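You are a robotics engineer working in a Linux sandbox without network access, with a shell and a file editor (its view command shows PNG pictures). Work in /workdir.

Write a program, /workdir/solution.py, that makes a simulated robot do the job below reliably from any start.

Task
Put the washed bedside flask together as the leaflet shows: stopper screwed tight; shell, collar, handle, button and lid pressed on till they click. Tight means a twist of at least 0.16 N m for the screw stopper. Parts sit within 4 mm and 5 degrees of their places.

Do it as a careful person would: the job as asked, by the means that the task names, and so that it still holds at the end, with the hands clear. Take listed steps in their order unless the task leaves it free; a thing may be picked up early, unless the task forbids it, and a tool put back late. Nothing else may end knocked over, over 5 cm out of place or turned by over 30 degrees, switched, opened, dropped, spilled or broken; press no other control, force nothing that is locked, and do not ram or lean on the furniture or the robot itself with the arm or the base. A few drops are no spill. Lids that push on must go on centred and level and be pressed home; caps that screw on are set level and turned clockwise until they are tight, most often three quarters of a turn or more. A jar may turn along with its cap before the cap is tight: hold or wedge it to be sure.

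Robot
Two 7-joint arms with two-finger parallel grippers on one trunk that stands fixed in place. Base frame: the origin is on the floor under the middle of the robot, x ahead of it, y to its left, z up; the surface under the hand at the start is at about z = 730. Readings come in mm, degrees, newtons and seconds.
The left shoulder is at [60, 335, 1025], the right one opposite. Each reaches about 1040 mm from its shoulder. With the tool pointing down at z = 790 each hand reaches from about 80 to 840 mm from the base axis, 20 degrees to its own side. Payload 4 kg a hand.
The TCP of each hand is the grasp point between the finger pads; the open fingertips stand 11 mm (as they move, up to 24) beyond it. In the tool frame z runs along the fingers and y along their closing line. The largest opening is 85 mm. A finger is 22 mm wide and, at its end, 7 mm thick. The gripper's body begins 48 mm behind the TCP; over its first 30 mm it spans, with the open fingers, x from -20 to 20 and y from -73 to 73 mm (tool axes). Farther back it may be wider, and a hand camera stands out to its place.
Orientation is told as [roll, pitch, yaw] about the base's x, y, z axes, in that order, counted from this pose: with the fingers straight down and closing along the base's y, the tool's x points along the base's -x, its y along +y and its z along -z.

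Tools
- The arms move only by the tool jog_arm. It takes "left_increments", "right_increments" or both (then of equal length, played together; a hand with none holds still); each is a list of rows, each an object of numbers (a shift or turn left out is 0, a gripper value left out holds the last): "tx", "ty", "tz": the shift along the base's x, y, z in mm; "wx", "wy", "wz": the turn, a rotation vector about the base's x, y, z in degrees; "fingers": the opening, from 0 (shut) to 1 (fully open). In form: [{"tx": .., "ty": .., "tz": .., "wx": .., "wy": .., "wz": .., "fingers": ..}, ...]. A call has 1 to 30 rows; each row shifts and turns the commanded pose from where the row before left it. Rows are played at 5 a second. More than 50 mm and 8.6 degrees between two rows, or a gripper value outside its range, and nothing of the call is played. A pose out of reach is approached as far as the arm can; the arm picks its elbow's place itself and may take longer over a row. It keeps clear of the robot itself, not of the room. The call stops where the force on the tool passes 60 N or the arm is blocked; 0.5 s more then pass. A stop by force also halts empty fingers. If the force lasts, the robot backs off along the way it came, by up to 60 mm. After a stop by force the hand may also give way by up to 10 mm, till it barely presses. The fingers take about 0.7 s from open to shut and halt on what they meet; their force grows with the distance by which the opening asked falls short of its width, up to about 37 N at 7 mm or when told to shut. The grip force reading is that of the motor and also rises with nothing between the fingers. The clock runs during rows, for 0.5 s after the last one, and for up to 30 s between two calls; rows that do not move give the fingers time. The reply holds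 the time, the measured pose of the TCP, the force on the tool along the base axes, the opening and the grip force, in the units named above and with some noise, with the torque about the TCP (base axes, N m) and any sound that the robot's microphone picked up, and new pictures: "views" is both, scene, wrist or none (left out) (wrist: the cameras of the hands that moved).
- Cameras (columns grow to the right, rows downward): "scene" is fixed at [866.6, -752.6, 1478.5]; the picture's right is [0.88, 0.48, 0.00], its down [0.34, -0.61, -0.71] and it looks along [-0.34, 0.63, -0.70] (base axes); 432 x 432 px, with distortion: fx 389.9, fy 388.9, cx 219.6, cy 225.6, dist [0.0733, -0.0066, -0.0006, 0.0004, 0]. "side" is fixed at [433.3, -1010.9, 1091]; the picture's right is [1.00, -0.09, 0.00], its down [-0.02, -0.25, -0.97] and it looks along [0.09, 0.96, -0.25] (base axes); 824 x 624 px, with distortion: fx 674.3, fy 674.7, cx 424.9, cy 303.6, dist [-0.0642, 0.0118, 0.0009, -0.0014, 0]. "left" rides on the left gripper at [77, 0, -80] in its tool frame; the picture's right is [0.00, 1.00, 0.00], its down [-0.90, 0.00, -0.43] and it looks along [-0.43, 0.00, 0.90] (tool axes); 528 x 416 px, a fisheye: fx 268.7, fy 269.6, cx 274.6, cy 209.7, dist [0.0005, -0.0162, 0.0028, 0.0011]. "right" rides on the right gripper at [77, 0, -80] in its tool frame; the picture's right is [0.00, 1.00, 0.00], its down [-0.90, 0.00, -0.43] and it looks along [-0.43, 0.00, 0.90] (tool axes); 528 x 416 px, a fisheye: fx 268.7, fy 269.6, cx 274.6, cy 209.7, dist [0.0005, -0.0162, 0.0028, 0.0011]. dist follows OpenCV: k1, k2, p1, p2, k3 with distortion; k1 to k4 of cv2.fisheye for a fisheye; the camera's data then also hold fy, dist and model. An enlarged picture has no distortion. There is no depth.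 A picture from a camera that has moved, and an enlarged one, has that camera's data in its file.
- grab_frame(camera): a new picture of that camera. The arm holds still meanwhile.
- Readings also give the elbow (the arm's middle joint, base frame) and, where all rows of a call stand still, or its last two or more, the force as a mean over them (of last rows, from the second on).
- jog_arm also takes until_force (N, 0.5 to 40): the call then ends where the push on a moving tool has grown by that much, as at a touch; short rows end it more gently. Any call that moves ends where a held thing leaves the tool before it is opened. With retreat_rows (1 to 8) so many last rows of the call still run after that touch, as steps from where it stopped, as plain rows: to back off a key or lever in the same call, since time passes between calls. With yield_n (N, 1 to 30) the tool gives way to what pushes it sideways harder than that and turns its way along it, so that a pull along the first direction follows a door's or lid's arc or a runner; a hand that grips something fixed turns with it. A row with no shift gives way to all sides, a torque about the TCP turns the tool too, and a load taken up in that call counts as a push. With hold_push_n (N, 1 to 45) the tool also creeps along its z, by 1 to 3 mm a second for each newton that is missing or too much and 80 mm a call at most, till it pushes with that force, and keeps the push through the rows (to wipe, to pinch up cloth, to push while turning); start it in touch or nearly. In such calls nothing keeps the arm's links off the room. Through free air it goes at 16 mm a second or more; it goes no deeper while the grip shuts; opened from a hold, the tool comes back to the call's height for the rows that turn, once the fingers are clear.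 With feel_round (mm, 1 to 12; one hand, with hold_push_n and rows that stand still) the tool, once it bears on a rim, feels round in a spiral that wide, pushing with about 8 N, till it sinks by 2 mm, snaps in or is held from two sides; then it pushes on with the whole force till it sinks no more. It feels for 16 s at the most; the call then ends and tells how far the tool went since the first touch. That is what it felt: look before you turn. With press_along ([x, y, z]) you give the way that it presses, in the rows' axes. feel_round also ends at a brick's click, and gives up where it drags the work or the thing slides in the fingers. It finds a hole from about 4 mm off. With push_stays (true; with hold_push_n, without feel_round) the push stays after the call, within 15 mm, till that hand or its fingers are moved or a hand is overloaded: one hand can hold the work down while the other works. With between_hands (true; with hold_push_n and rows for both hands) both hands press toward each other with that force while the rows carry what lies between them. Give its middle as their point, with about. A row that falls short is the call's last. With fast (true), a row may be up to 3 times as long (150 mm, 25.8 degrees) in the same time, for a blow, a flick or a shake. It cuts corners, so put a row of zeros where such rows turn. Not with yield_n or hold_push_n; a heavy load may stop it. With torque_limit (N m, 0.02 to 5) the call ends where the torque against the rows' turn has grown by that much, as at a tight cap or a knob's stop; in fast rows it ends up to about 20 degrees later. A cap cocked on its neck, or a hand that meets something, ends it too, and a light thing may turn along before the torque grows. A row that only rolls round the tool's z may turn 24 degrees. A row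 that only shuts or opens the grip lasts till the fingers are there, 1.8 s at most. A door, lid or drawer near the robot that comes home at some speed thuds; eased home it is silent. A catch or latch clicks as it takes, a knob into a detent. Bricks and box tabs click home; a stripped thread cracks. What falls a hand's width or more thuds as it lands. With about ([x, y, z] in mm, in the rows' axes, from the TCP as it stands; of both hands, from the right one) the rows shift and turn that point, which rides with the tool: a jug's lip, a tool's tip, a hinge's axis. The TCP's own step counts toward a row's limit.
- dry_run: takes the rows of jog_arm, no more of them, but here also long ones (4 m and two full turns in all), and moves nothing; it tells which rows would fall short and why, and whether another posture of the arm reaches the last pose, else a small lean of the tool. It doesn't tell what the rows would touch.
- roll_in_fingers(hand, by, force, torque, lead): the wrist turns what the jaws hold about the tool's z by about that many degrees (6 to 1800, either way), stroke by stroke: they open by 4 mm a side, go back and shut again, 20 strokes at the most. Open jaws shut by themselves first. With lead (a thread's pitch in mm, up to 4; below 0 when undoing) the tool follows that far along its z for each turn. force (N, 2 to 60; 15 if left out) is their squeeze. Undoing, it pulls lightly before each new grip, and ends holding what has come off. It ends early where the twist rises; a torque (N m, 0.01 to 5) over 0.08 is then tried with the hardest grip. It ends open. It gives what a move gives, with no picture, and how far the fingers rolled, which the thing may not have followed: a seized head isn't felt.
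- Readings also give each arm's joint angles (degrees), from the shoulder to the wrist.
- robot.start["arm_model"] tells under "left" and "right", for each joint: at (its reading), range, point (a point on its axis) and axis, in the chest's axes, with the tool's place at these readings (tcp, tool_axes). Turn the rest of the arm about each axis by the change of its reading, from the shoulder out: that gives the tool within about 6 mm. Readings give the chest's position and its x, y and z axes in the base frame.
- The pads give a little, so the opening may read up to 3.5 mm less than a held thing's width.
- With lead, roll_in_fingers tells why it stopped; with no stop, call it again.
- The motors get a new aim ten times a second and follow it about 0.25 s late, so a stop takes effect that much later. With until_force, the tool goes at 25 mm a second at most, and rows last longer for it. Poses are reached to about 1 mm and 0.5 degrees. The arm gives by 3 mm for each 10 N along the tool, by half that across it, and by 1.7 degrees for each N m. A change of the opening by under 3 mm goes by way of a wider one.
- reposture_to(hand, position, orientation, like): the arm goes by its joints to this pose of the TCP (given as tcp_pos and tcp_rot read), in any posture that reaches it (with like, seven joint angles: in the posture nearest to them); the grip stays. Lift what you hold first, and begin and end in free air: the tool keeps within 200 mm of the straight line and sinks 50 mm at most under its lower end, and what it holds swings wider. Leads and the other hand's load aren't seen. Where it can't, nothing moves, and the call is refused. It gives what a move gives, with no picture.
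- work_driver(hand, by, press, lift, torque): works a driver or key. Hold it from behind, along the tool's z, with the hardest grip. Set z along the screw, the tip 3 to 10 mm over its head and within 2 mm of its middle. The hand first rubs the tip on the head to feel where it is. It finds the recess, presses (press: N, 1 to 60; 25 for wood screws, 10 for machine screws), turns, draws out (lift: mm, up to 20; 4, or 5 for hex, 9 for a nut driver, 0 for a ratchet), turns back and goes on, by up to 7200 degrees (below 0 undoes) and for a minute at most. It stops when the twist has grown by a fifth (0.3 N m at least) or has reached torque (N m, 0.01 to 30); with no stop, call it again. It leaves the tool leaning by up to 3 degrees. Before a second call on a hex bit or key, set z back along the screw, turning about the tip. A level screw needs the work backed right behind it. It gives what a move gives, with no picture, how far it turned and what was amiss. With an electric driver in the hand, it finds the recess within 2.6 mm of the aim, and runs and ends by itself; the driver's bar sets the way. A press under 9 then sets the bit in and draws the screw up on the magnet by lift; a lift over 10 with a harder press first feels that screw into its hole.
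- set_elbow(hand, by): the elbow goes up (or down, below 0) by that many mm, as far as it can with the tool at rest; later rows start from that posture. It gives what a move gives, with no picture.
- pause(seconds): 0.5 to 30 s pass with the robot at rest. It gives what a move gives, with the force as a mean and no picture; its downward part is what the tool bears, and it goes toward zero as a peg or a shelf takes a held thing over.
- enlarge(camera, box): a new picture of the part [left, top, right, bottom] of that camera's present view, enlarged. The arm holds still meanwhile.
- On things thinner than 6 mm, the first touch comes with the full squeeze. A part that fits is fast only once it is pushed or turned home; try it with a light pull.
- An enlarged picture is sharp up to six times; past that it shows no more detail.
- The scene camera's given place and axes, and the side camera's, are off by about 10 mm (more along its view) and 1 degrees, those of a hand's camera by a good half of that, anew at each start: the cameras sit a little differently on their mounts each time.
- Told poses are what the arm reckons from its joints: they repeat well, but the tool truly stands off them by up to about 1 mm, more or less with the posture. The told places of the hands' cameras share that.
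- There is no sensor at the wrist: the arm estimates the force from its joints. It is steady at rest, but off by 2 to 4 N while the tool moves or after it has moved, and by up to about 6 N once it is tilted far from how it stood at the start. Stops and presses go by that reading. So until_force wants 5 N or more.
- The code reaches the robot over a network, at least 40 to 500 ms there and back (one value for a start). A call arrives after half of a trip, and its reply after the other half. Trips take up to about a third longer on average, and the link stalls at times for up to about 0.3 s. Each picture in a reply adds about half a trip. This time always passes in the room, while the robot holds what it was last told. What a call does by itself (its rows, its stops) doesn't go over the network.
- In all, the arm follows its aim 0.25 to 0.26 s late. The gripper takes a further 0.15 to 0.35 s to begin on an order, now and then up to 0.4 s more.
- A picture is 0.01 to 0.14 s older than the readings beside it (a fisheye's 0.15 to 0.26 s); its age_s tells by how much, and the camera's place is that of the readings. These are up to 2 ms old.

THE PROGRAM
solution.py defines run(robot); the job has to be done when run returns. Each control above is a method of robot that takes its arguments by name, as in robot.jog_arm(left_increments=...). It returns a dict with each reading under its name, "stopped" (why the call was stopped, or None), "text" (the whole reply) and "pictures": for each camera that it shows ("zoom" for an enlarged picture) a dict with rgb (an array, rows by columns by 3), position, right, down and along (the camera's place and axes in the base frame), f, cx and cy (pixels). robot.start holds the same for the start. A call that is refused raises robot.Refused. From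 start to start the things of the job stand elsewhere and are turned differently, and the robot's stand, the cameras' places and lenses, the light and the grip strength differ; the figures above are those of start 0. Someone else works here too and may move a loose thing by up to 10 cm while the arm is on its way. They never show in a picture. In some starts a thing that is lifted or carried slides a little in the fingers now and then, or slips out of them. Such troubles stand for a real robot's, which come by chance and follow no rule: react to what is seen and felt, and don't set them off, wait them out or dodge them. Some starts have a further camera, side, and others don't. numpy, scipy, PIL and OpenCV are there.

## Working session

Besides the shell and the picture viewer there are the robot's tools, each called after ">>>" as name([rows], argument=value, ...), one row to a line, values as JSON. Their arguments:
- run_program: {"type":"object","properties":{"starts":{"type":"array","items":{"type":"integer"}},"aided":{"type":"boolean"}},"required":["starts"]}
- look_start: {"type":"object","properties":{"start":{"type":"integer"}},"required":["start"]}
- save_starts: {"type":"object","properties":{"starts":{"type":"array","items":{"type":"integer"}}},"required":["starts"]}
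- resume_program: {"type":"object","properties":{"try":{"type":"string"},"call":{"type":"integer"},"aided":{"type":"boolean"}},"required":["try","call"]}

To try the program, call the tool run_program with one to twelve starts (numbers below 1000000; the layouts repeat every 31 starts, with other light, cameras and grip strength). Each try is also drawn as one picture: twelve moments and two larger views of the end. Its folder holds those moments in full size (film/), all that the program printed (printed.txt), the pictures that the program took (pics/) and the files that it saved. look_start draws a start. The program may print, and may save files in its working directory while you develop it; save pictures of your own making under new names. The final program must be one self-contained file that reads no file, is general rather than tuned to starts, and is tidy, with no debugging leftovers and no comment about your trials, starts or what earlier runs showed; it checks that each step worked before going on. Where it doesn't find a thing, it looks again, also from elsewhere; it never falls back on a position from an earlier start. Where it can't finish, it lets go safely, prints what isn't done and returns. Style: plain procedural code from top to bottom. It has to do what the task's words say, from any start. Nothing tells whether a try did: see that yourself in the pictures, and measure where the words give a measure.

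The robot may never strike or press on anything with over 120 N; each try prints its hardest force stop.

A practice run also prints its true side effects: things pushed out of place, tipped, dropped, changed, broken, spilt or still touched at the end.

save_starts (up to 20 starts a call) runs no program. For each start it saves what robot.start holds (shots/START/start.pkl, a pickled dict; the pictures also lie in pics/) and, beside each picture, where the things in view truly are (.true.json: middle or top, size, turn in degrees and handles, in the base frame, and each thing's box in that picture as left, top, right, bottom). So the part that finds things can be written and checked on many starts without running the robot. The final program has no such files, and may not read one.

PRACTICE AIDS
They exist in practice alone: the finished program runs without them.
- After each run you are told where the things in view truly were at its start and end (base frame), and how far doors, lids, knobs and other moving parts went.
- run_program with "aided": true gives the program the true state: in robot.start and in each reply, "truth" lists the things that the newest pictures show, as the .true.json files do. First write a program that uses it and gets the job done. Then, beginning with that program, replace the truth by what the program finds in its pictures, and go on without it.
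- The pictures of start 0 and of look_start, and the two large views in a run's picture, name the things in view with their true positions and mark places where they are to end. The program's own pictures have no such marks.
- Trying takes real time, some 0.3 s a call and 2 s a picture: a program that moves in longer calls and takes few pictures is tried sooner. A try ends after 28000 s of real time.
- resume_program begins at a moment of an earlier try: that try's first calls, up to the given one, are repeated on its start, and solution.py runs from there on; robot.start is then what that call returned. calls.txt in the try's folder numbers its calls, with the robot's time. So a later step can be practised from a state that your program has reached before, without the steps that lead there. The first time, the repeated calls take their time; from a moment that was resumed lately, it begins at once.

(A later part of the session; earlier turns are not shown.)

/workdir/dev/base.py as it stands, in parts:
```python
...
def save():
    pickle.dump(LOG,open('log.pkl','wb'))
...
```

```bash
cd /workdir; sed -n 1305,1385p solution.py; sed -n 1520,1750p solution.py; sed -n 1876,1944p solution.py
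```

```text
# ---------------------------------------------------------------- looking

def view_from(hand, picture):
    return make_view(hand, picture, tool_pose(hand), float(reading(hand, "opening")))


def wide_view(hand):
    return view_from(hand, call("grab_frame", camera=hand)["pictures"][hand])


def close_view(hand, name, pose, margin):
    """An enlarged picture of the part and of a margin around it."""
    first = state["first view"][hand]
    view = {**first, "told": tool_pose(hand) @ inverse(first["tool"]) @ first["told"]}
    pixels, size = project(view, apply(pose, hull_points(name))), np.array(view["free"].shape[::-1])
    half = np.ptp(pixels, axis=0).max() / 2 + margin * pixels_per_mm(view, apply(pose, [0, 0, HEIGHTS[name]]))
    half = np.clip(half, 45, size.min() / 2)
    middle = np.clip((pixels.min(0) + pixels.max(0)) / 2, half, size - half)
    box = [int(edge) for edge in (*(middle - half), *(middle + half))]
    return view_from(hand, call("enlarge", camera=hand, box=box)["pictures"]["zoom"])


def screens(hand, name, pose):
    """The parts that may hide some of this one from the hand's camera."""
    places = dict(state["places"])
    if hand in state["held"]:
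        places[state["held"][hand][0]] = tool_pose(hand) @ state["held"][hand][1]
    return [(other, place) for other, place in places.items()
            if other != name and np.linalg.norm((place - pose)[:2, 3]) < 160]


def evidence(view, name, pose, others):
    """How strongly the picture speaks for the pose: edges that show count for it, and missing ones against."""
    _, pixels, normals = seen_edges(view, name, pose, others)
    field = view_field(view, 0.7 * pixels_per_mm(view, pose[:3, 3]))
    return np.sum((sample(field, pixels) * doubled(normals)).sum(1) - 0.2)


def best_yaw(views, pose, swing, others):
    """The collar's pose turned by up to swing so that it matches best, with the handle once that is on."""
    def match(collar):
        pieces = [("collar", collar)] + [("handle", seat_pose("handle", collar))] * ("handle" in state["built"])
        return sum(evidence(view, *piece, others) for view in views for piece in pieces)
    return max((pose @ frame(turn=(0, 0, yaw)) for yaw in range(-swing, swing + 1, 2)), key=match)


def close_fit(views, name, poses, reach, swing, others):
    """The best fit within reach of one of the poses, and its share of edges found."""
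    pose = best_of(slide_search(views, name, pose, level_grid(reach, 2), 2, others) for pose in poses)
    pose = slide_search(views, name, pose, level_grid(2, 0.5), 0.7, others)[0]
    if name == "collar":
        pose = best_yaw(views, pose, swing, [other for other in others if other[0] != "handle"])
    return refine(views, name, pose, np.eye(6)[table_freedoms(name, pose)], others=others)


def correct_depth(view, name, pose, others):
    """Shifts the camera's mount along its view, so that a part on the table shows nearer to its true size."""
    camera = camera_pose(view)
    ray = unit(apply(pose, [0, 0, HEIGHTS[name]]) - camera[:3, 3])
    shifts = np.vstack([level_grid(2, 0.5) + depth * ray for depth in range(-5, 6)])
    free, share = refine([view], name, slide_search([view], name, pose, shifts, 0.7, others)[0],
                         np.eye(6)[[2, *table_freedoms(name, pose)]], others=others)
    nearer = np.clip((pose - free)[2, 3] / camera[2, 2], -4, 4) * (share > 0.55)
    state["mount"][view["hand"]] = state["mount"][view["hand"]] @ frame((0, 0, 0.6 * nearer))


def sight(hand, name, guess, reach, swing=0):
    """Measures the part within reach and swing of the guess in a close picture; None if it isn't there."""
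    limit = min(swing, 15 if lying(guess) else 45 if name == "handle" else 0)
    poses = [turned(name, guess, (0, 0, yaw)) for yaw in range(-limit, limit + 1, 3)]
    views, others = [close_view(hand, name, guess, reach + 4)], screens(hand, name, guess)
    pose, share = close_fit(views, name, poses, reach, swing, others)
    if upright(pose) and not on_flask(pose) and name != "handle":
        correct_depth(views[0], name, pose, others)
        pose, share = close_fit(views, name, [pose], 2, 4, others)
    far_off = abs(pose - guess)[:2, 3].max() > reach - 1
    doubt = 0 if on_flask(pose) else 1 - colour_match(views, name, pose) + 0.5 * far_off
    return pose if share > 0.33 + 0.3 * doubt else None


def look_over_table():
# ---------------------------------------------------------------- keeping track of the flask

def shift_flask(name, pose):
    """Takes over a new measure of one fitted part for all of them."""
    change = pose @ inverse(state["places"][name])
    for each in state["built"]:
        state["places"][each] = change @ state["places"][each]


def find_flask(hand, name):
    """Measures where this fitted part, and with it the flask, now stands."""
    pose = sight(hand, name, state["places"][name], 20, 30)
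    if pose is None:
        state["lost"].append("flask")
        raise RuntimeError("the flask is not where it stood")
    shift_flask(name, pose)


def search_flask():
    """Looks for the flask around the place where it stood."""
    name = [each for each in state["built"] if each in ("foot", "shell", "collar")][-1]
    place = state["places"][name]
    views = look_around(middle_of(name, place), 220, wide_view)
    poses = [slide_search(views, name, frame(shift) @ place, level_grid(36, 3), 3)[0] for shift in level_grid(108, 72)]
    fits = [close_fit(views, name, [pose], 4, 180, []) for pose in poses]
    pose, share = max(fits, key=lambda fit: fit[1] * colour_match(views, name, fit[0]))
    if share < 0.3:
        state["misses"] += 1
        raise RuntimeError("the flask is nowhere to be seen standing")
    shift_flask(name, pose)
    map_room()


# ---------------------------------------------------------------- handling the parts

def clear_rise(name, place, tool, width):
    """How far the tool has to rise from its grip for the fingertips to pass over the part."""
    return top_of(name, place) - apply(tool, finger_links(width)[0])[:, 2].min()


def grasp(hand, width, squeeze):
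    set_fingers(hand, width - squeeze)
    return abs(reading(hand, "opening") - width) < 5


def fit_in_fingers(views, name, pose, others, swings=False):
    """Fits a held part that is free to slide, or also to swing; gives its pose in the tool's frame and the share."""
    tool = views[0]["tool"]
    pose, share = refine(views, name, pose, [*np.eye(3, 6), [0, 0, 0, *tool[:3, 1] * swings]], tool[:3, 3], others)
    return inverse(tool) @ pose, share


def take(hand, name, grip, width):
    """Looks at the part from close by, grips it and measures how it sits in the fingers."""
    planned = state["places"][name]
    rise = clear_rise(name, planned, planned @ grip, width)
    travel(hand, lifted(planned @ grip, rise + 25), min(85, width + 16))
    place = sight(hand, name, planned, 14, 180)
    if place is None:
        state["lost"].append(name)
        raise RuntimeError("it is not where it was")
    state["places"][name] = place
    if np.linalg.norm(turn_of(place @ inverse(planned))) > 12:
        raise RuntimeError("it is turned differently")
    go_to(hand, lifted(place @ grip, rise + 8))
    if not (advance(hand, place @ grip, 5, 10) and grasp(hand, width, GRIPS[name][2])):
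        move(hand, lifted(place @ grip, rise + 25), 10, opening=width + 16)
        state["lost"].append(name)
        raise RuntimeError("the fingers did not get it")
    tool = tool_pose(hand)
    centred = frame(tool[:3, 1] * ((tool - place @ grip)[:3, 3] @ tool[:3, 1])) @ place
    views, others = [close_view(hand, name, centred, 10)], screens(hand, name, centred)
    gripped, share = close_fit(views, name, [centred], 4, 6, others)
    state["held"][hand] = (name, inverse(tool) @ (gripped if share > 0.33 else centred))
    state["as gripped"] = fit_in_fingers(views, name, held_pose(hand), others)
    state["width"] = min(width, reading(hand, "opening"))


def held_pose(hand):
    return tool_pose(hand) @ state["held"][hand][1]


def holding_at(hand, pose):
    """The tool's pose that puts the held part at this pose."""
    return pose @ inverse(state["held"][hand][1])


def check_grip(hand):
    """Measures anew how the part sits in the fingers; tells whether that is still much as it was gripped."""
    (name, in_hand), (first, first_share) = state["held"][hand], state["as gripped"]
    tool, pose = tool_pose(hand), held_pose(hand)
    views, others = [close_view(hand, name, pose, 10)], screens(hand, name, pose)

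    def slide(other):
        return np.linalg.norm((other - first) @ [0, 0, HEIGHTS[name], 1])

    def swing(other):
        return np.linalg.norm(turn_of(other @ inverse(first)))

    shifts = level_grid(14, 1)[:, [0, 2, 1]] @ tool[:3, :3].T
    guesses = [tool @ first, slide_search(views, name, tool @ first, shifts, 1.2, others)[0]]
    fits = [fit_in_fingers(views, name, guess, others, swings) for guess in guesses for swings in (False, True)]
    now, share = max(fits, key=lambda fit: fit[1] - min(slide(fit[0]), 3) / 30 - swing(fit[0]) / 30)
    shows = share > 0.55 * first_share
    if slide(now) < 2 and swing(now) < 2.5:
        pose = refine(views, name, pose, np.pad(pose[:3, :2].T, [(0, 0), (0, 3)]), others=others)[0]
    elif shows:
        pose = tool @ now @ inverse(first) @ in_hand
    state["held"][hand] = (name, inverse(tool) @ pose)
    return shows and swing(now) < 3 and slide(now) < (3.5 if share > 0.92 * first_share else 2)


def let_go(hand, place, back=0):
    """Opens the fingers on a part that rests at this place, and takes them clear of it."""
    name = state["held"].pop(hand)[0]
    state["places"][name] = place
    set_fingers(hand, state["width"] + 12)
    if back:
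        move(hand, backed(tool_pose(hand), back), 10)
    rise = max(0, clear_rise(name, place, tool_pose(hand), state["width"]))
    move(hand, lifted(tool_pose(hand), rise + 25), 15, rest=2)


def set_down(hand, goal):
    """Puts the held part down on the table. One that had fallen is to be looked over again."""
    name = state["held"][hand][0]
    stood = upright(state["places"][name])
    travel(hand, lifted(holding_at(hand, goal), 30))
    check_grip(hand)
    go_to(hand, lifted(holding_at(hand, goal), 16))
    advance(hand, lifted(holding_at(hand, goal), -5), 1.5, 6)
    let_go(hand, goal, 20 * (tool_pose(hand)[2, 2] > -0.7))
    if upright(goal):
        state["shifted"].add(name)
    if not (upright(goal) and stood):
        state["lost"].append(name)


def viewpoint(hand, name, goal):
    """A pose beside the goal from which the camera sees the flask past the held part."""
    target = SEATS[name][1]
    top = apply(state["places"][target], [0, 0, HEIGHTS[target]])
    for share, yaw, rise in itertools.product((1, 0.75, 0.5), (0, 15, -15, 30, -30, 60, -60), (20, 50, 90, 140)):
        pose = lifted(holding_at(hand, goal @ frame(turn=(0, 0, yaw))), entry_height(name) + rise)
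        ahead, eye = unit(pose[:3, 0] * [1, 1, 0]), apply(pose, [77, 0, -80])
        rays = apply(pose, load_points(hand, 0)) - eye
        shadow = np.max((eye + rays * (top[2] - eye[2]) / rays[:, 2:] - top) @ ahead)
        back = 75 if name == "handle" else np.clip(shadow + 1.1 * SOLIDS[target][-1][1], 25, 140)
        pose = frame(-share * back * ahead) @ pose
        if strain(hand, pose, 1) < np.inf and room_for(hand, pose, float(reading(hand, "opening"))) > 10:
            return pose
    raise out_of_reach(hand, holding_at(hand, goal), "there is no room to look at the flask")


def press_home(hand, name):
    """Steps the hand down till its part clicks, resists too hard or sinks too far, and then eases off."""
    idle, lowest, steps = reading(hand, "contact_force")[2], tool_pose(hand)[2, 3] - 6, 0
    while ("snap" not in state["sounds"] and steps < 20 and tool_pose(hand)[2, 3] > lowest
           and reading(hand, "contact_force")[2] - idle < CLICK_FORCES[name]):
        nudge(hand, -1)
        steps += 1
    if steps > 1:
        nudge(hand, min(steps - 1, 2))


def insert(hand, name, yaw):
    """Lines the held part up with the flask and lets it down; tells whether it came home.

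    The handle comes in from the side, since its lower arm has to pass under the collar."""
    target = SEATS[name][1]
    travel(hand, viewpoint(hand, name, seat_pose(name, state["places"][target], yaw)))
    if not check_grip(hand):
        raise RuntimeError("it has slid in the fingers")
    find_flask(hand, target)
    outlook, goal = tool_pose(hand), seat_pose(name, state["places"][target], yaw)
    entry = lifted(holding_at(hand, goal), entry_height(name))
    seat = lifted(holding_at(hand, goal), STRAINER_SLIDE * (name == "strainer"))
    beside = frame(30 * (name == "handle") * goal[:3, 0]) @ entry
    way_in = [lifted(beside, max((outlook - entry)[2, 3], 10))] + [beside] * (name == "handle")
    for pose in way_in:
        move(hand, pose, 20)
    go_to(hand, entry, 10 if name == "handle" else 20)
    if advance(hand, lifted(seat, 3), 1.5, 6) and "snap" not in state["sounds"]:
        advance(hand, lifted(seat, 1 if name in CLICK_FORCES else 0.4), 1, 6)
    short = (tool_pose(hand) - seat)[2, 3]
    home = (short < 4.5 or "snap" in state["sounds"]) if name in CLICK_FORCES else short < 3
    if home and name in CLICK_FORCES and name not in STEADIED:
        press_home(hand, name)
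        home = "snap" in state["sounds"]
    if not home:
        for pose in [entry, *way_in[::-1], outlook]:
            move(hand, pose, 10)
    return home


def install(name):
    """Takes the part to the flask, or to a handier spot on the table."""
    if name not in state["places"]:
        search(name)
    place = state["places"][name]
    if on_flask(place) and name in CLICK_FORCES and "snap" in state["sounds"]:
        state["fast"].add(name)
    if on_flask(place) and (name in STEADIED or name in state["fast"] or name not in CLICK_FORCES):
        return state["built"].append(name)
    cost, hand, grip, width, goal = plan_step(name)
    if name == "foot" and upright(place) and spot_costs(name, place[None, :3, 3])[0][0] < cost + 0.7:
        return state["built"].append(name)
    if cost == np.inf:
        state["lost"].append(name)
        raise RuntimeError("neither hand can get at it")
    work_with(hand)
    take(hand, name, grip, width)
    if not on_flask(goal):
        return set_down(hand, goal)
    yaw = heading(goal[:, 0])
    if not any(insert(hand, name, yaw) for _ in range(2)):
        state["lost"].append(name)
        raise RuntimeError("it does not go home")
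    let_go(hand, seat_pose(name, state["places"][SEATS[name][1]], yaw))
    if "snap" in state["sounds"]:
        state["fast"].add(name)
    elif sight(hand, name, state["places"][name], 4, 6) is None:
        state["lost"].append(name)
        raise RuntimeError("it does not show in its place")
    state["built"].append(name)


# ---------------------------------------------------------------- fastening with two hands

@contextlib.contextmanager
def steadied(name, held):

# ---------------------------------------------------------------- the job

def empty_hands():
    """After a setback: puts down what a hand still holds."""
    for hand, (name, _) in list(state["held"].items()):
        stand = state["places"][name]
        if fingers_empty(hand):
            state["places"][name] = held_pose(hand)
            del state["held"][hand]
            state["lost"].append(name)
        else:
            set_down(hand, frame(free_spots(name, 1)[0][1], turn_of(stand)) if on_flask(stand) else stand)


def find_lost():
    while state["lost"]:
        if state["lost"][-1] == "flask":
            search_flask()
        else:
            search(state["lost"][-1])
        state["lost"].pop()


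def open_steps():
    """The steps still to be taken, in the leaflet's order."""
    steps = []
    for name in PARTS:
        if name not in state["built"]:
            steps.append((install, name))
        if name in STEADIED and name not in state["fast"]:
            steps.append((fasten, name))
    return steps


def assemble():
    """Takes the open steps one by one, and recovers from setbacks as long as there are tries left."""
    troubles, tries = (RuntimeError, ValueError, LookupError, state["robot"].Refused), dict.fromkeys(PARTS, 0)
    while (open_steps() or state["popped"] or state["lost"]) and max(tries.values()) < TRIES and state["misses"] < 3:
        step, name = (open_steps() or [(None, "lid")])[0]
        tries[name] += 1
        try:
            empty_hands()
            find_lost()
            if "known" not in state:
                survey()
            elif state["popped"]:
                refasten()
            else:
                step(name)
        except troubles as trouble:
            print(f"{name}: {trouble}")
    with contextlib.suppress(*troubles):
        empty_hands()
    for hand in SIDES:
        with contextlib.suppress(*troubles):
            park(hand)


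def run(robot):
    state.update({"robot": robot, "readings": robot.start, "aim": {}, "sounds": [], "clicks": 0, "popped": 0,
                  "mount": {hand: np.eye(4) for hand in SIDES}, "white": {}, "room": np.full((1, 1, 1), 1000.0),
                  "places": {}, "held": {}, "built": [], "fast": set(), "shifted": set(), "lost": [], "unmended": 0,
                  "misses": 0, "shunned": {hand: [] for hand in SIDES}})
    assemble()
    undone = [f"find the {name}" for name in state["lost"]]
    undone += [f"{step.__name__} the {name}" for step, name in open_steps()]
    undone += ["shut a joint that has popped open"] * (state["popped"] + state["unmended"] > 0)
    print("Not done: " + ", ".join(undone) if undone else "The flask is put together.")
```

```bash
cd /workdir; sed -n 1,146p solution.py; sed -n 310,512p solution.py; ls runs/047_start176/pics | grep png | tail -70 | tr '\n' ' '; cat dev/tail.py; diff -r src src_045 && echo same
```

```text
"""Puts the bedside flask together with two arms and their hand cameras.

Lengths are in mm and angles in degrees. Poses are 4 x 4 matrices in the base frame. A part's own
frame lies in the middle of its underside, with z up.
"""
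import contextlib
import functools
import heapq
import itertools
import math
import re

import cv2
import numpy as np
from scipy import ndimage
from scipy.spatial.transform import Rotation

TABLE = 730.0
SIDES = {"left": 1, "right": -1}
SHOULDERS = {hand: np.array([60.0, 335 * side, 1025]) for hand, side in SIDES.items()}
PARKING = {hand: np.array([450.0, 450 * side, 1060]) for hand, side in SIDES.items()}
UPPER_ARM, FOREARM, TOOL_LENGTH = 421.0, 314.0, 310.0
DOWN = np.diag([-1.0, 1.0, -1.0, 1.0])

# The stretch of table that is searched: its corner, and its tiles with their side and search step.
CORNER, TILES, TILE, STEP = np.array([130.0, -680.0, TABLE]), (6, 8), 160, 4
# Where the left hand looks over the table from: x, y, z, spin and tilt. The right hand mirrors it.
OUTLOOKS = [(460, 60, 1120, -145, 0), (600, 140, 1090, -95, 20), (480, -30, 1110, -35, 15),
            (620, 120, 1090, 25, 20), (560, 330, 1110, 90, 0)]
# How far from their expected places edges are looked for, round by round, in fitting a roughly known pose.
LONG_REACHES = (3, 2, 1.5, 1, 0.6, 0.4)

# All that the program knows about the robot, the parts and the progress of the job.
state = {}

# Outlines of the round parts: (radius, height, 1 where that corner shows as an edge, 2 if only from near).
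PROFILES = {
    "foot": [(0, 0, 0), (38.8, 0, 1), (38.9, 12, 1), (32.5, 12, 0), (33.2, 19, 0), (31, 23, 1),
             (23.3, 23, 1), (21.6, 21, 0), (21.6, 11.5, 1), (0, 11.5, 0)],
    "cushion": [(7, 9, 0), (8.2, 0, 1), (19.7, 0, 2), (20.9, 2, 1), (20.6, 23.5, 1), (9.9, 24, 1), (7.2, 19, 0),
                (7, 9, 0)],
    "shell": [(35, 0, 0), (35.8, 0, 1), (35.8, 150, 1), (34.8, 150, 1), (35, 0, 0)],
    "liner": [(0, 0, 0), (25, 0, 0), (31.7, 10.5, 1), (31.7, 112, 0), (26, 120.5, 1), (18.3, 120.5, 0),
              (18.3, 162.6, 2), (16, 162.6, 1), (16, 120, 0), (0, 10, 0)],
    "spacer": [(20, 9, 0), (20, 0, 1), (32, 0, 0), (32.7, 1.2, 1), (32.9, 6.1, 1), (25.7, 6.1, 1), (25.7, 18.6, 0),
               (25.1, 19.5, 1), (19.9, 19.5, 1), (20, 9, 0)],
    "seal": [(19.5, 11, 0), (20.8, 0, 1), (22.8, 0, 1), (22.9, 13, 0), (22, 14.5, 1), (15.7, 14.5, 1),
             (15.7, 11, 0), (19.5, 11, 0)],
    "collar": [(37, 0, 0), (38.8, 0, 1), (39.3, 25.5, 0), (28.5, 44, 0), (28.8, 63.6, 1), (24.9, 63.6, 1),
               (23.5, 62, 0), (23.5, 55.6, 0), (16.4, 55.6, 1), (15.3, 48, 0), (37, 20, 0), (37, 0, 0)],
    "strainer": [(0, 0, 0), (13, 0, 0), (14.6, 2.3, 1), (14.6, 50, 0), (18.8, 50, 1), (18.8, 66, 0),
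                 (17.6, 67.6, 1), (12.8, 67.6, 1), (12.8, 2, 0), (0, 2, 0)],
    "stopper": [(0, 19.5, 0), (19.3, 19.5, 1), (19.3, 3.4, 2), (20.3, 0, 1), (22.3, 0, 2), (22.9, 1.4, 1),
                (22.9, 32, 0), (21.8, 34, 1), (9, 34, 1), (7.5, 22, 0), (0, 22, 0)],
    "button": [(0, 0, 0), (6.2, 0, 1), (7.6, 3.6, 0), (7.6, 9.6, 0), (10.8, 9.6, 1), (10.8, 20, 0),
               (9.1, 22, 1), (0, 22, 0)],
    "lid": [(0, 42, 0), (23.8, 42, 1), (23.3, 5.4, 2), (25.7, 0, 1), (28.9, 0, 1), (29, 44.7, 1), (27, 47, 1),
            (18.4, 47, 2), (16, 47, 2), (0, 47, 0)],
}
# Square features: lowest and highest x, y, z.
BOXES = {
    "handle": [(-20.8, -8.8, 107, 25.1, 8.8, 115.6), (14.6, -8.7, 9, 24.9, 8.7, 107),
               (-24.3, -8.8, 1.5, 25.1, 8.8, 9), (-20.6, -6, 89, -12.6, 6, 107)],
    "collar": [(38.8, -9.4, 8.8, 53.8, 9.4, 29.8)],
}
# Further edges, each also mirrored in y: the collar's spout and socket, and the pads of the open fingers.
LINES = {
    "collar": [(-27, 10.7, 63.6, -46, 5.6, 63.6), (-28, 8, 63.6, -45.5, 3.2, 63.6),
               (40.6, 7.8, 29.8, 52.1, 7.8, 29.8), (40.6, 0, 29.8, 40.6, 7.8, 29.8),
               (52.1, 0, 29.8, 52.1, 7.8, 29.8)],
    "fingers": [(9.2, 45.4, -25.6, 9.2, 45.4, 9.7), (9.2, 50.9, -25.6, 9.2, 50.9, 9.7),
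                (9.2, 42.6, 9.7, 9.2, 50.9, 9.7), (9.2, 45.4, -25.6, 9.2, 50.9, -25.6),
                (9.2, 42.6, 9.7, -10.2, 42.6, 9.7), (-10.2, 42.6, 9.7, -10.2, 42.6, -25.6)],
}
# Upright cylinders that enclose each part: middle along x, radius, bottom, top.
SOLIDS = {
    "foot": [(0, 39, 0, 23)], "cushion": [(0, 21, 0, 24)], "shell": [(0, 36, 0, 150)],
    "liner": [(0, 32, 0, 120), (0, 18.5, 0, 162.6)], "spacer": [(0, 33, 0, 6), (0, 26, 0, 19.5)],
    "seal": [(0, 23, 0, 14.5)], "collar": [(0, 39.5, 0, 33), (46, 11, 9, 30), (-37, 10, 45, 63.6), (0, 29, 0, 63.6)],
    "handle": [(-16, 11, 0, 116), (0, 11, 0, 116), (16, 11, 0, 116.5)], "strainer": [(0, 19, 0, 67.6)],
    "stopper": [(0, 23, 0, 34)], "button": [(0, 11, 0, 22)], "lid": [(0, 29, 0, 47)],
}
PARTS = list(SOLIDS)
HEIGHTS = {name: solids[-1][3] for name, solids in SOLIDS.items()}
RADII = {name: max(abs(x) + radius for x, radius, _, _ in solids) for name, solids in SOLIDS.items()}

# How each part is gripped: its width there, how far the fingertips go below its top, and the squeeze.
GRIPS = {
    "foot": (66, 9, 66), "cushion": (42, 10, 5), "shell": (71.5, 30, 12), "liner": (37, 26, 12),
    "spacer": (51.5, 10, 6), "seal": (45.5, 12, 3), "collar": (57.6, 17, 58), "handle": (17.6, 22, 46),
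    "strainer": (37.6, 16, 38), "stopper": (45.8, 20, 46), "button": (21.6, 9, 22), "lid": (58, 25, 58),
}
# Where a fallen part can be gripped: its width, the x and z of that place, and the part's axis that is spanned.
GIRTHS = {
    "foot": [(77.8, 0, 6, "round"), (77.8, 0, 3, "round")],
    "cushion": [(42, 0, 13, "round"), (42, 0, 7, "round"), (24, 0, 12, "z")],
    "shell": [(71.5, 0, z, "round") for z in (115, 135, 70, 25)],
    "liner": [(63.6, 0, 95, "round"), (36.6, 0, 148, "round"), (63.6, 0, 60, "round"), (63.6, 0, 25, "round")],
    "spacer": [(65.6, 0, 4, "round")],
    "seal": [(45.5, 0, 8, "round"), (45.5, 0, 4, "round"), (14.5, 0, 7.2, "z")],
    "collar": [(78.2, 0, 14, "round"), (57.6, 0, 54, "round")],
    "handle": [*[(width, 19.8, z, axis) for z in (66, 85, 35) for width, axis in ((17.6, "y"), (10.3, "x"))],
               (17.6, -8, 111, "y"), (17.6, 8, 6, "y"), (49.4, 0.4, 5, "x"), (46, 2, 104, "x"), (7.5, -8, 5.2, "z")],
    "strainer": [(37.6, 0, 58, "round"), (37.6, 0, 54, "round"), (29.2, 0, 25, "round"), (67.6, 0, 33.8, "z")],
    "stopper": [(45.8, 0, 19, "round"), (45.8, 0, 10, "round"), (34, 0, 17, "z")],
    "button": [(21.6, 0, 15, "round"), (21.6, 0, 12, "round"), (22, 0, 11, "z")],
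    "lid": [(58, 0, 26, "round"), (58, 0, 14, "round"), (47, 0, 23.5, "z")],
}
SPAN_TURNS = {"round": [(0, 0, turn) for turn in range(0, 360, 15)], "x": [(0, 0, 90), (0, 0, 270)],
              "y": [(0, 0, 0), (0, 0, 180)], "z": [(90, 0, 0), (270, 0, 0)]}
# Spots on the finger pads for such a grip: how far from the tip, and how far aside.
PAD_SPOTS = [(9, 0), (4, 0), (4, 6), (4, -6), (1, 0)]
# How each part may rest on the table: its tilt, and its roll about its own axis.
RESTS = {name: [(0, 0), (tilt, 0), (180, 0)] for name, tilt in {
    "foot": 90, "cushion": 90, "spacer": 118, "seal": 90, "strainer": 85, "stopper": 90, "lid": 90}.items()}
RESTS.update(shell=[(0, 0), (90, 0)], liner=[(0, 0), (90, 0)], button=[(0, 0), (90, 0), (68, 0), (180, 0)],
             collar=[(0, 0), (106, 57), (106, -57), (180, 0)],
             handle=[(0, 0), (90, 0), (90, 90), (90, 180), (90, -90), (180, 0)])
# The colour along the outlines of those parts that are not grey: logarithms of red and of blue over green.
TINTS = {"foot": (-0.09, 0.25), "spacer": (0.16, -0.25), "seal": (0.44, -0.13), "collar": (-0.09, 0.25),
         "handle": (-0.06, 0.17), "strainer": (0.07, -0.22), "button": (0.5, -0.04)}
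# Height of each part's underside in the finished flask, and the part that it is lined up with.
SEATS = {
    "cushion": (12, "foot"), "shell": (12, "foot"), "liner": (36, "shell"), "spacer": (156.7, "liner"),
    "seal": (187.5, "liner"), "collar": (152, "shell"), "handle": (75.5, "collar"), "strainer": (158.3, "collar"),
    "stopper": (208.5, "collar"), "button": (232.3, "stopper"), "lid": (216, "button"),
}
# The hardest push, in newtons, for each part that has to click.
CLICK_FORCES = {"shell": 18, "collar": 18, "handle": 9, "button": 14, "lid": 26}
# Parts that are laid on loosely and then fastened from above, and what the other hand holds meanwhile.
STEADIED = {"collar": "shell", "stopper": "collar", "lid": "collar"}
# How the flask is held from the side: the width and the height of the grip, and the tilts of the tool.
SIDE_GRIPS = {"shell": (71.5, 115, -60, -75, 80), "collar": (78.2, 14, -75, -88, 90)}
HANDLE_OFFSET = 62.9  # from the flask's axis to the handle's middle
STRAINER_SLIDE = 8.0  # the strainer is let go this far above its seat, since the fingers can't follow into the neck
THREAD_DEPTH, THREAD_PITCH = 6.0, 4.0
TWIST = 0.24  # N m that count as tight, with a margin for the error of the reading
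SIDE_RUN = 70.0  # the straight run of the hand that holds the flask
HOLDER_LOAD = 12.0  # newtons that this hand bears while the other presses
PRESS_OPENING = 46.0  # between the fingertips that press
REGRIP_COST = 2.0  # of putting a part down to grip it anew
TRIES = 14  # for each part


# ---------------------------------------------------------------- geometry

def camera_pose(view):
    return view["told"] @ state["mount"][view["hand"]]


def project(view, points, camera=None):
    """Pixels of base-frame points."""
    local = apply(inverse(camera_pose(view) if camera is None else camera), points)
    lens = view["lens"]
    if lens.get("model") == "fisheye":
        off_axis = np.hypot(local[..., 0], local[..., 1]) + 1e-9
        angle = np.arctan2(off_axis, local[..., 2])
        scale = angle * np.polyval([*lens["dist"][::-1], 1], np.minimum(angle, 1.3) ** 2) / off_axis
    else:
        scale = 1 / np.maximum(local[..., 2], 1.0)
    return np.stack([lens["cx"] + lens["f"] * scale * local[..., 0],
                     lens["cy"] + lens.get("fy", lens["f"]) * scale * local[..., 1]], -1) - 0.5


def sample(image, pixels):
    """Values of the image at a list or a grid of pixels; zero outside."""
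    if not pixels.size:
        return np.zeros(pixels.shape[:-1] + image.shape[2:])
    grid = np.ascontiguousarray(pixels if pixels.ndim == 3 else pixels[None], np.float32)
    values = cv2.remap(image, grid, None, cv2.INTER_LINEAR)
    return values if pixels.ndim == 3 else values[0]


def finger_reach(opening):
    """How far the fingertips stand beyond the TCP."""
    return np.sqrt(57.15 ** 2 - (opening / 2 - 5.5) ** 2) - 32.6


def finger_links(opening):
    """Points on the outside of each link of the two fingers, in the tool's frame."""
    tip, half, share = finger_reach(opening), opening / 2, opening / 85
    inner, outer = (half + 7.5, tip - 44.5), (half + 25.5, tip - 51)
    knuckle = (55.5 + 7 * np.sqrt(abs(share)), -63.5 - 24 * share)
    links = [((half + 3.7, tip - 3.7), (half + 3.7, tip - 36), 11, 3.7), ((half + 7, tip - 11), inner, 11, 6),
             (inner, outer, 13.5, 6), (outer, knuckle, 13.5, 6), (inner, (13, -77), 19.5, 6),
             (knuckle, (30, -84), 13.5, 6), ((0, -79), (22, -79), 22, 20)]
    pieces = []
    for (start, end, wide, thick), side in itertools.product(links, (-1, 1)):
        corners = box_corners([-1, -1, -1, 1, 1, 1]) * [wide, thick, thick]
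        centres = np.linspace([0, *start], [0, *end], 4) * [1, side, 1]
        pieces.append((centres[:, None] + corners).reshape(-1, 3))
    return pieces


def make_view(hand, picture, tool, opening):
    """A picture with its camera and a mask of the pixels that the hand leaves free."""
    told = frame(picture["position"], turn_of(np.column_stack([picture[k] for k in ("right", "down", "along")])))
    rgb = np.asarray(picture["rgb"], np.float32)
    free = np.zeros(rgb.shape[:2], np.float32)
    view = {"hand": hand, "told": told, "tool": tool, "opening": opening, "lens": picture,
            "log": np.log(rgb + 20), "free": free, "fields": {}}
    free[4:-4, 4:-4] = 1
    if picture.get("model") == "fisheye":
        rows, columns = np.indices(free.shape)
        free[np.hypot(columns - picture["cx"], rows - picture["cy"]) > picture["f"]] = 0
    for points in finger_links(opening):
        pixels = np.clip(project(view, apply(tool, points)), -9000, 9000).astype(np.int32)
        cv2.fillConvexPoly(free, cv2.convexHull(pixels), 0)
    return view


def edge_field(image, blur, free):
    """Edge directions at twice their angle, near length 1 on an edge and near 0 on plain ground."""
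    smooth = cv2.GaussianBlur(image, (0, 0), blur)
    gx, gy = cv2.Sobel(smooth, -1, 1, 0), cv2.Sobel(smooth, -1, 0, 1)
    ones = np.ones((1, 3), np.float32)
    a, b = cv2.transform(gx * gx - gy * gy, ones), cv2.transform(2 * gx * gy, ones)
    size = cv2.magnitude(a, b)
    floor = 6 * np.median(size[::4, ::4][free[::4, ::4] > 0.9]) + 1e-4
    weight = free / (size + floor + 0.7 * cv2.GaussianBlur(size, (0, 0), 2 * blur))
    return cv2.merge([a * weight, b * weight])


def view_field(view, blur):
    blur = 2 ** (round(2 * np.log2(np.clip(blur, 0.8, 8))) / 2)
    if blur not in view["fields"]:
        view["fields"][blur] = edge_field(view["log"], blur, view["free"])
    return view["fields"][blur]


def pixels_per_mm(view, point):
    return view["lens"]["f"] / np.linalg.norm(point - view["told"][:3, 3])


def seen_edges(view, name, pose, others=(), masked=True):
    """Points of the part's edges that show in the view, with their pixels and normals in it."""
    eye, scale = camera_pose(view)[:3, 3], pixels_per_mm(view, pose[:3, 3])
    rows = outline(name, apply(inverse(pose), eye), scale > 1.5)
    points = apply(pose, rows[:, :3])
    pixels = project(view, points)
    along = project(view, apply(pose, rows[:, :3] + 0.1 * rows[:, 3:])) - pixels
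    keep = np.linalg.norm(along, axis=1) > 0.025 * scale
    if masked:
        keep &= sample(view["free"], pixels) > 0.9
    for other, place in others:
        keep &= ~hidden(other, apply(inverse(place), points), apply(inverse(place), eye))
    return points[keep], pixels[keep], unit(along[keep]) @ [[0, 1], [-1, 0]]


def doubled(normals):
    return np.column_stack([normals[:, 0] ** 2 - normals[:, 1] ** 2, 2 * normals[:, 0] * normals[:, 1]])


def find_edges(view, pixels, normals, reach):
    """Offsets along the normals to the likeliest edge within about reach pixels, and their weights."""
    blurs = [1.0] if view["lens"].get("model") == "fisheye" else [1.0, 2.0]
    steps = np.arange(-np.ceil(2 * reach) - 3, np.ceil(2 * reach) + 3.1, 0.5)
    line = pixels[:, None] + steps[:, None] * normals[:, None]
    across = normals[:, None] @ [[0, 1], [-1, 0]]
    values = sum(sample(view["log"], line + k * across) for k in range(-2 * len(blurs), 2 * len(blurs) + 1))
    slope = np.linalg.norm(ndimage.gaussian_filter1d(values, 1.6, axis=1, order=1), axis=2)
    agree = np.max([(sample(view_field(view, blur), line[:, 1:-1]) * doubled(normals)[:, None]).sum(2)
                    for blur in blurs], 0).clip(0)
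    before, middle, after = slope[:, :-2], slope[:, 1:-1], slope[:, 2:]
    merit = (middle > before) * (middle >= after) * agree * middle ** 0.3 * np.exp(-0.5 * (steps[1:-1] / reach) ** 2)
    best = np.arange(len(pixels)), merit.argmax(1)
    fine = 0.25 * (after - before)[best] / np.maximum((2 * middle - before - after)[best], 1e-9)
    return steps[1:-1][best[1]] + fine.clip(-0.5, 0.5), agree[best] * (merit[best] > 0)


def level_grid(reach, step):
    ticks = np.arange(-reach, reach + step / 2, step)
    return np.array(list(itertools.product(ticks, ticks, [0.0])))


def edge_match(view, name, pose, shifts, step, others=(), most=150):
    """For each shift of the pose: how well the part's edges match the view, and their share in sight."""
    points, _, normals = seen_edges(view, name, pose, others, masked=False)
    if len(points) < 8:
        return np.zeros((2, len(shifts)))
    chosen = np.unique(np.linspace(0, len(points) - 1, most).astype(int))
    points, middle = points[chosen], points.mean(0)
    centres = project(view, middle + shifts)
    spokes = [project(view, points + axis) - project(view, middle + axis) for axis in np.eye(4, 3)]
    slopes = np.stack([spoke - spokes[3] for spoke in spokes[:3]], 1).astype(np.float32)
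    grid = shifts.astype(np.float32) @ slopes + centres.astype(np.float32) + spokes[3][:, None].astype(np.float32)
    field = sample(view_field(view, 0.6 * step * pixels_per_mm(view, middle)), grid)
    match = (field @ doubled(normals[chosen])[:, :, None].astype(np.float32)).mean(0)[:, 0]
    return np.stack([match, sample(view["free"], grid[::4]).mean(0)])


def slide_search(views, name, pose, shifts, step, others=()):
    """The best of the shifted poses, and its score."""
    match, in_sight = sum(edge_match(view, name, pose, shifts, step, others) for view in views)
    score = match / (in_sight + 0.3)
    return frame(shifts[score.argmax()]) @ pose, score.max()


def best_of(scored_poses):
    return max(scored_poses, key=lambda each: each[1])[0]


def moved(pose, twist, centre):
    """The pose shifted by twist[:3] and turned about the centre by twist[3:]."""
    return frame(centre + twist[:3], twist[3:]) @ frame(-centre) @ pose


def turned(name, pose, turn):
    """The part's pose turned about its middle."""
    return moved(pose, np.array([0, 0, 0, *turn]), middle_of(name, pose))


def solve_robustly(jacobian, offsets, weights, spread, prior):
    step = np.zeros(jacobian.shape[1])
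    for _ in range(4):
        weight = weights / (1 + ((offsets - jacobian @ step) / spread) ** 2) ** 2
        step = np.linalg.solve(jacobian.T @ (jacobian * weight[:, None]) + np.diag(prior),
                               jacobian.T @ (weight * offsets))
    return step


def refine(views, name, pose, freedoms, centre=None, others=(), reaches=(1.5, 1.0, 0.6, 0.4, 0.4)):
    """Fits the pose to the edges along the given twists; also gives the share of edges found."""
    freedoms, share = np.array(freedoms, float), 0.0
    centre = pose[:3, 3].copy() if centre is None else centre
    for reach in reaches:
        rows = []
        for view in views:
            points, pixels, normals = seen_edges(view, name, pose, others)
            if len(points) < 8:
                continue
            scale = pixels_per_mm(view, points.mean(0))
            window = max(reach * scale, 1.0)
            offsets, weights = find_edges(view, pixels, normals, window)
            columns = [10 * ((project(view, apply(moved(np.eye(4), 0.1 * twist, centre), points)) - pixels)
                             * normals).sum(1) for twist in freedoms]
            rows.append(np.column_stack([*np.divide(columns, window), offsets / window, weights]))
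        if not rows:
            return pose, 0.0
        rows = np.vstack(rows)
        step = solve_robustly(rows[:, :-2], rows[:, -2], rows[:, -1], 1.2, np.full(len(freedoms), 0.1))
        pose = moved(pose, step @ freedoms, centre)
        share = np.sum((np.abs(rows[:, -2] - rows[:, :-2] @ step) < 0.9) & (rows[:, -1] > 0.25)) / (len(rows) + 10)
    return pose, share


# ---------------------------------------------------------------- moving the arms

def call(control, **arguments):
122_zoom.png 127_zoom.png 129_zoom.png 130_zoom.png 138_zoom.png 142_zoom.png 146_zoom.png 150_zoom.png 151_zoom.png 160_zoom.png 166_zoom.png 170_zoom.png 183_zoom.png 187_zoom.png 191_zoom.png 195_zoom.png 197_zoom.png 205_zoom.png 209_zoom.png 212_zoom.png 213_zoom.png 224_zoom.png 226_zoom.png 236_zoom.png 241_zoom.png 248_zoom.png 251_zoom.png 256_zoom.png 260_zoom.png 263_zoom.png 270_zoom.png 274_zoom.png 278_zoom.png 280_zoom.png 287_zoom.png 291_zoom.png 295_zoom.png 297_zoom.png 304_zoom.png 308_zoom.png 312_zoom.png 315_zoom.png 322_zoom.png 326_zoom.png 330_zoom.png 332_zoom.png 339_zoom.png 343_zoom.png 347_zoom.png 349_zoom.png 356_zoom.png 360_zoom.png 364_zoom.png 366_zoom.png 373_zoom.png 377_zoom.png 381_zoom.png 383_zoom.png 390_zoom.png 394_zoom.png 397_zoom.png 400_zoom.png 407_zoom.png 411_zoom.png 414_zoom.png 416_zoom.png 424_zoom.png 428_zoom.png 431_zoom.png 433_zoom.png 

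# ======== dev tail
import pickle, traceback, os
np.set_printoptions(precision=1,suppress=True,linewidth=200)
DEV={'n':0,'views':[],'truth':{},'log':open('dev.txt','w')}
def dlog(*a): print(f"[{DEV['n']} {state['readings'].get('t',0):.0f}s]",*a,file=DEV['log'],flush=True)
def _wrap(name):
    def deco(f):
        old=globals()[name]; globals()[name]=functools.wraps(old)(lambda *a,**k:f(old,*a,**k))
    return deco
@_wrap('call')
def _(old,control,**k):
    r=old(control,**k); DEV['n']+=1
    if r.get('truth'): DEV['truth']={t['name'].split()[-1]:t for t in r['truth']}
    ex=[l for l in r['text'].split('\n') if l and not l.startswith(('left','right','chest','t:'))]
    h='left' if 'left_increments' in k else 'right' if 'right_increments' in k else k.get('hand')
    if control=='pause': dlog('    pause Tz',r['left_ft_torque'][2],r['right_ft_torque'][2],'F',r['left_contact_force'],r['right_contact_force'],_true('stopper') and _true('collar') and (_true('collar')[1]-_true('stopper')[1]-DEV.get('rel0',0))%360+360,*ex)
    if h: dlog('   ',control[:3],h[0],len(k.get(h+'_increments',[])),{a:b for a,b in k.items() if 'incre' not in a and a!='hand'} or '',r[h+'_tcp_pos'],r[h+'_tcp_rot'],'F',r[h+'_contact_force'],'Tz',r[h+'_ft_torque'][2],'op',r[h+'_opening'],r[h+'_grip_force'],'J',np.round(r[h+'_joint angles']).astype(int),*ex)
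    return r
def _true(n):
    t=DEV['truth'].get(n)
    return t and (np.array(t['centre']),t['yaw'],t.get('tilt'),t.get('foot_top_z'))
def _err(n,p):
    t=_true(n)
    if not t or p is None: return ''
    return f"err {apply(p,[3.5*(n=='collar'),0,HEIGHTS[n]/2])-t[0]} dyaw {wrap(heading(p[:,0])-t[1])*(n in BOXES):.1f} tilt {t[2]} z {t[3]}"
@_wrap('refine')
def _(old,*a,**k):
    r=old(*a,**k); DEV['last']=r; DEV.setdefault('all',[]).append(r); return r
@_wrap('close_view')
def _(old,hand,name,pose,margin):
    v=old(hand,name,pose,margin)
    DEV['views'].append(dict(n=DEV['n'],hand=hand,name=name,pose=pose,tool=v['tool'],opening=v['opening'],lens={k:x for k,x in v['lens'].items() if k!='rgb'},truth=DEV['truth'],mount=dict(state['mount']),held=dict(state['held']),places=dict(state['places']),by=[f.name for f in traceback.extract_stack() if f.name not in('_','<lambda>')][-3:]))
    return v
@_wrap('wide_view')
def _(old,hand):
    v=old(hand)
    DEV['views'].append(dict(n=DEV['n'],hand=hand,name=None,tool=v['tool'],opening=v['opening'],lens={k:x for k,x in v['lens'].items() if k!='rgb'},truth=DEV['truth'],mount=dict(state['mount']),held=dict(state['held']),places=dict(state['places'])))
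    return v
@_wrap('sight')
def _(old,hand,name,pose,*a,**k):
    r=old(hand,name,pose,*a,**k); p,s=DEV['last']
    dlog('SIGHT',name,'ok' if r is not None else 'MISS',f'{s:.2f}',p[:3,3],'moved',(p-pose)[:3,3],_err(name,p)); return r
@_wrap('check_grip')
def _(old,hand):
    n,g=state['held'][hand]; DEV['all']=[]; r=old(hand); d=state['held'][hand][1]
    dlog('GRIP',n,'firm' if r else 'SLID',round(state['as gripped'][1],2),[round(float(s),2) for p,s in DEV['all']],'d',(d-g)[:3,3],turn_of(d@inverse(g))[1].round(1),_err(n,held_pose(hand))); return r
@_wrap('inspect')
def _(old,n,g):
    DEV['all']=[]; p,s=old(n,g); dlog('INSPECT',n,f'{s:.2f}',middle_of(n,p),'axis',p[:3,2],[round(float(s),2) for p,s in DEV['all']],_err(n,p)); return p,s
@_wrap('plan_fastening')
def _(old,n,h):
    r=old(n,h)
    if n in state['built']: dlog('FASTEN',n,round(r[0],1),r[1:3])
    return r
@_wrap('plan_step')
def _(old,name):
    r=old(name); dlog('PLAN',name,round(r[0],1),r[1],*([] if r[1] is None else ['tilt',np.degrees(np.arcsin(r[2][2,0])).round(),'goal',r[4][:3,3],heading(r[4][:,0]).round()])); return r
def print(*a,**k):
    import builtins
    if not k: dlog('TROUBLE',*a); a=[str(x)[:90] for x in a]
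    builtins.print(*a,**k)
def _checkpoint(tag):
    dlog('=====',tag)
    s={k:v for k,v in state.items() if k not in('robot','readings','room','first view','aim')}
    pickle.dump(s,open(f"state{DEV['n']}.pkl",'wb'))
    if not os.path.exists('room.pkl'): pickle.dump({'first view':{h:{**v,'fields':{}} for h,v in state['first view'].items()}},open('room.pkl','wb'))
@_wrap('install')
def _(old,name): _checkpoint(name); return old(name)
@_wrap('fasten')
def _(old,n):
    _checkpoint('fasten '+n); rel=lambda:_true('stopper') and _true('collar') and _true('collar')[1]-_true('stopper')[1]
    a=rel(); DEV.setdefault('rel0',a or 0); a=a and DEV['rel0']
    try: return old(n)
    finally:
        if n=='stopper' and a is not None and rel() is not None: print('turned',(rel()-a)%360+360)
@_wrap('search_flask')
def _(old): _checkpoint('search_flask'); return old()
@_wrap('refasten')
def _(old): _checkpoint('refasten'); print('POP'); return old()
@_wrap('search')
def _(old,n): _checkpoint('search '+n); return old(n)
@_wrap('table_fits')
def _(old,v,n,*a,**k):
    r=old(v,n,*a,**k); dlog('FITS',n,[(*middle_of(n,p)[:2].round().astype(int).tolist(),round(float(p[2,2]),1),round(float(s),2)) for p,s in r[:4]]); return r
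@_wrap('survey')
def _(old):
    if state['robot'].start['t']>1:
        state.update(pickle.loads(zlib.decompress(base64.b64decode(RESUME)))); DEV['n']=RESUME_N; map_room(); return
    old(); dlog('MOUNT',[(m[:3,3],turn_of(m)) for m in state['mount'].values()])
    for n,p in state['places'].items(): dlog('FOUND',n,p[:2,3],heading(p[:,0]).round())
@_wrap('run')
def _(old,robot):
    try: old(robot)
    except Exception as e: dlog(traceback.format_exc()); print('CRASH',repr(e)[:200],state['built'][-1:])
    finally: pickle.dump(DEV['views'],open('views.pkl','wb')); dlog('END')
same
```

```bash
cd /workdir; python - <<'P'
from PIL import Image,ImageDraw
ns=[205,209,212,213,224,226,270,274,278,280,287,291,295,297,304,308,312,315,322,326]
W=320
im=Image.new('RGB',(W*5,W*4))
for i,n in enumerate(ns):
    p=Image.open(f'runs/047_start176/pics/{n:03d}_zoom.png').resize((W,W)); ImageDraw.Draw(p).text((4,4),str(n),fill='red'); im.paste(p,(i%5*W,i//5*W))
im.save('/tmp/h176.png')
P
cat runs/047_start176/pics/274_zoom.json; grep -n enlarge runs/047_start176/calls.txt | awk '{print $1,$2}' | tr '\n' ';'; ls runs/047_start176/pics | grep zoom.png | wc -l; grep -c enlarge runs/047_start176/calls.txt; ls dev
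```

```text
{"position": [625.5, -140.6, 916.4], "right": [-0.7213, 0.6927, -0.0037], "down": [0.5624, 0.5887, 0.5807], "along": [0.4043, 0.4168, -0.8141], "f": 532.6, "cx": 300.8, "cy": 266.9, "age_s": 0.224}28:28 87.0;32:32 93.2;34:34 100.4;35:35 101.1;42:42 113.1;45:45 122.6;49:49 129.1;51:51 135.8;52:52 136.6;65:65 158.5;69:69 164.7;71:71 171.0;72:72 171.9;81:81 200.3;83:83 205.4;87:87 211.7;89:89 218.6;90:90 219.6;97:97 234.8;99:99 239.9;103:103 246.4;105:105 252.4;106:106 253.4;113:113 264.3;116:116 282.9;120:120 289.5;123:123 306.6;124:124 307.7;132:132 325.2;137:137 345.4;141:141 353.5;153:153 373.9;156:156 385.7;160:160 392.2;163:163 406.1;165:165 414.6;172:172 428.6;176:176 434.7;179:179 448.8;180:180 449.6;190:190 463.9;192:192 472.6;201:201 499.5;205:205 507.8;212:212 519.6;215:215 531.7;219:219 537.9;223:223 553.2;225:225 562.0;232:232 575.4;236:236 581.5;239:239 595.0;241:241 603.7;248:248 617.1;252:252 623.3;255:255 636.6;257:257 645.5;264:264 658.8;268:268 664.8;271:271 678.0;274:274 687.9;281:281 701.3;285:285 707.6;288:288 721.0;290:290 729.6;297:297 742.3;301:301 748.9;304:304 762.1;306:306 770.6;313:313 784.2;317:317 790.2;320:320 803.8;322:322 812.5;329:329 826.0;333:333 832.3;336:336 845.4;338:338 854.0;345:345 867.3;349:349 873.7;352:352 886.9;354:354 895.4;361:361 909.0;365:365 915.0;368:368 927.8;370:370 936.8;377:377 949.4;381:381 956.0;384:384 969.4;386:386 978.0;89
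89
base.py
cal.pkl
cal12.pkl
cal14.pkl
cal2.pkl
cal20.pkl
cal25.pkl
cal28.pkl
cal29.pkl
cal5.pkl
cal8.pkl
cal9.pkl
calls.sh
e1.py
e2.py
e3.py
e4.py
e5.py
e6.py
e7.py
e8.py
ed.py
f1.py
f10.py
f2.py
f3.py
lib.py
m0.pkl
m0.py
m1.pkl
m1.py
m2.py
mock.py
mock2.py
mont.py
obst12.npy
obst14.npy
obst2.npy
obst20.npy
obst25.npy
obst28.npy
obst29.npy
obst5.npy
obst8.npy
obst9.npy
q1.py
q10.py
q11.py
q12.py
q13.py
q14.py
q2.py
q3.py
q30.py
q31.py
q32.py
q33.py
q34.py
q35.py
q36.py
q37.py
q38.py
q39.py
q4.py
q40.py
q41.py
q42.py
q43.py
q44.py
q45.py
q46.py
q47.py
q48.py
q49.py
q5.py
q50.py
q51.py
q52.py
q53.py
q54.py
q55.py
q56.py
q6.py
q60.py
q61.py
q62.py
q7.py
q8.py
q9.py
r1.py
r2.py
r3.py
r4.py
r5.py
r6.py
s1.py
show.sh
t1.py
t2.py
tail.py
truth.pkl
twist.py
x.py
```

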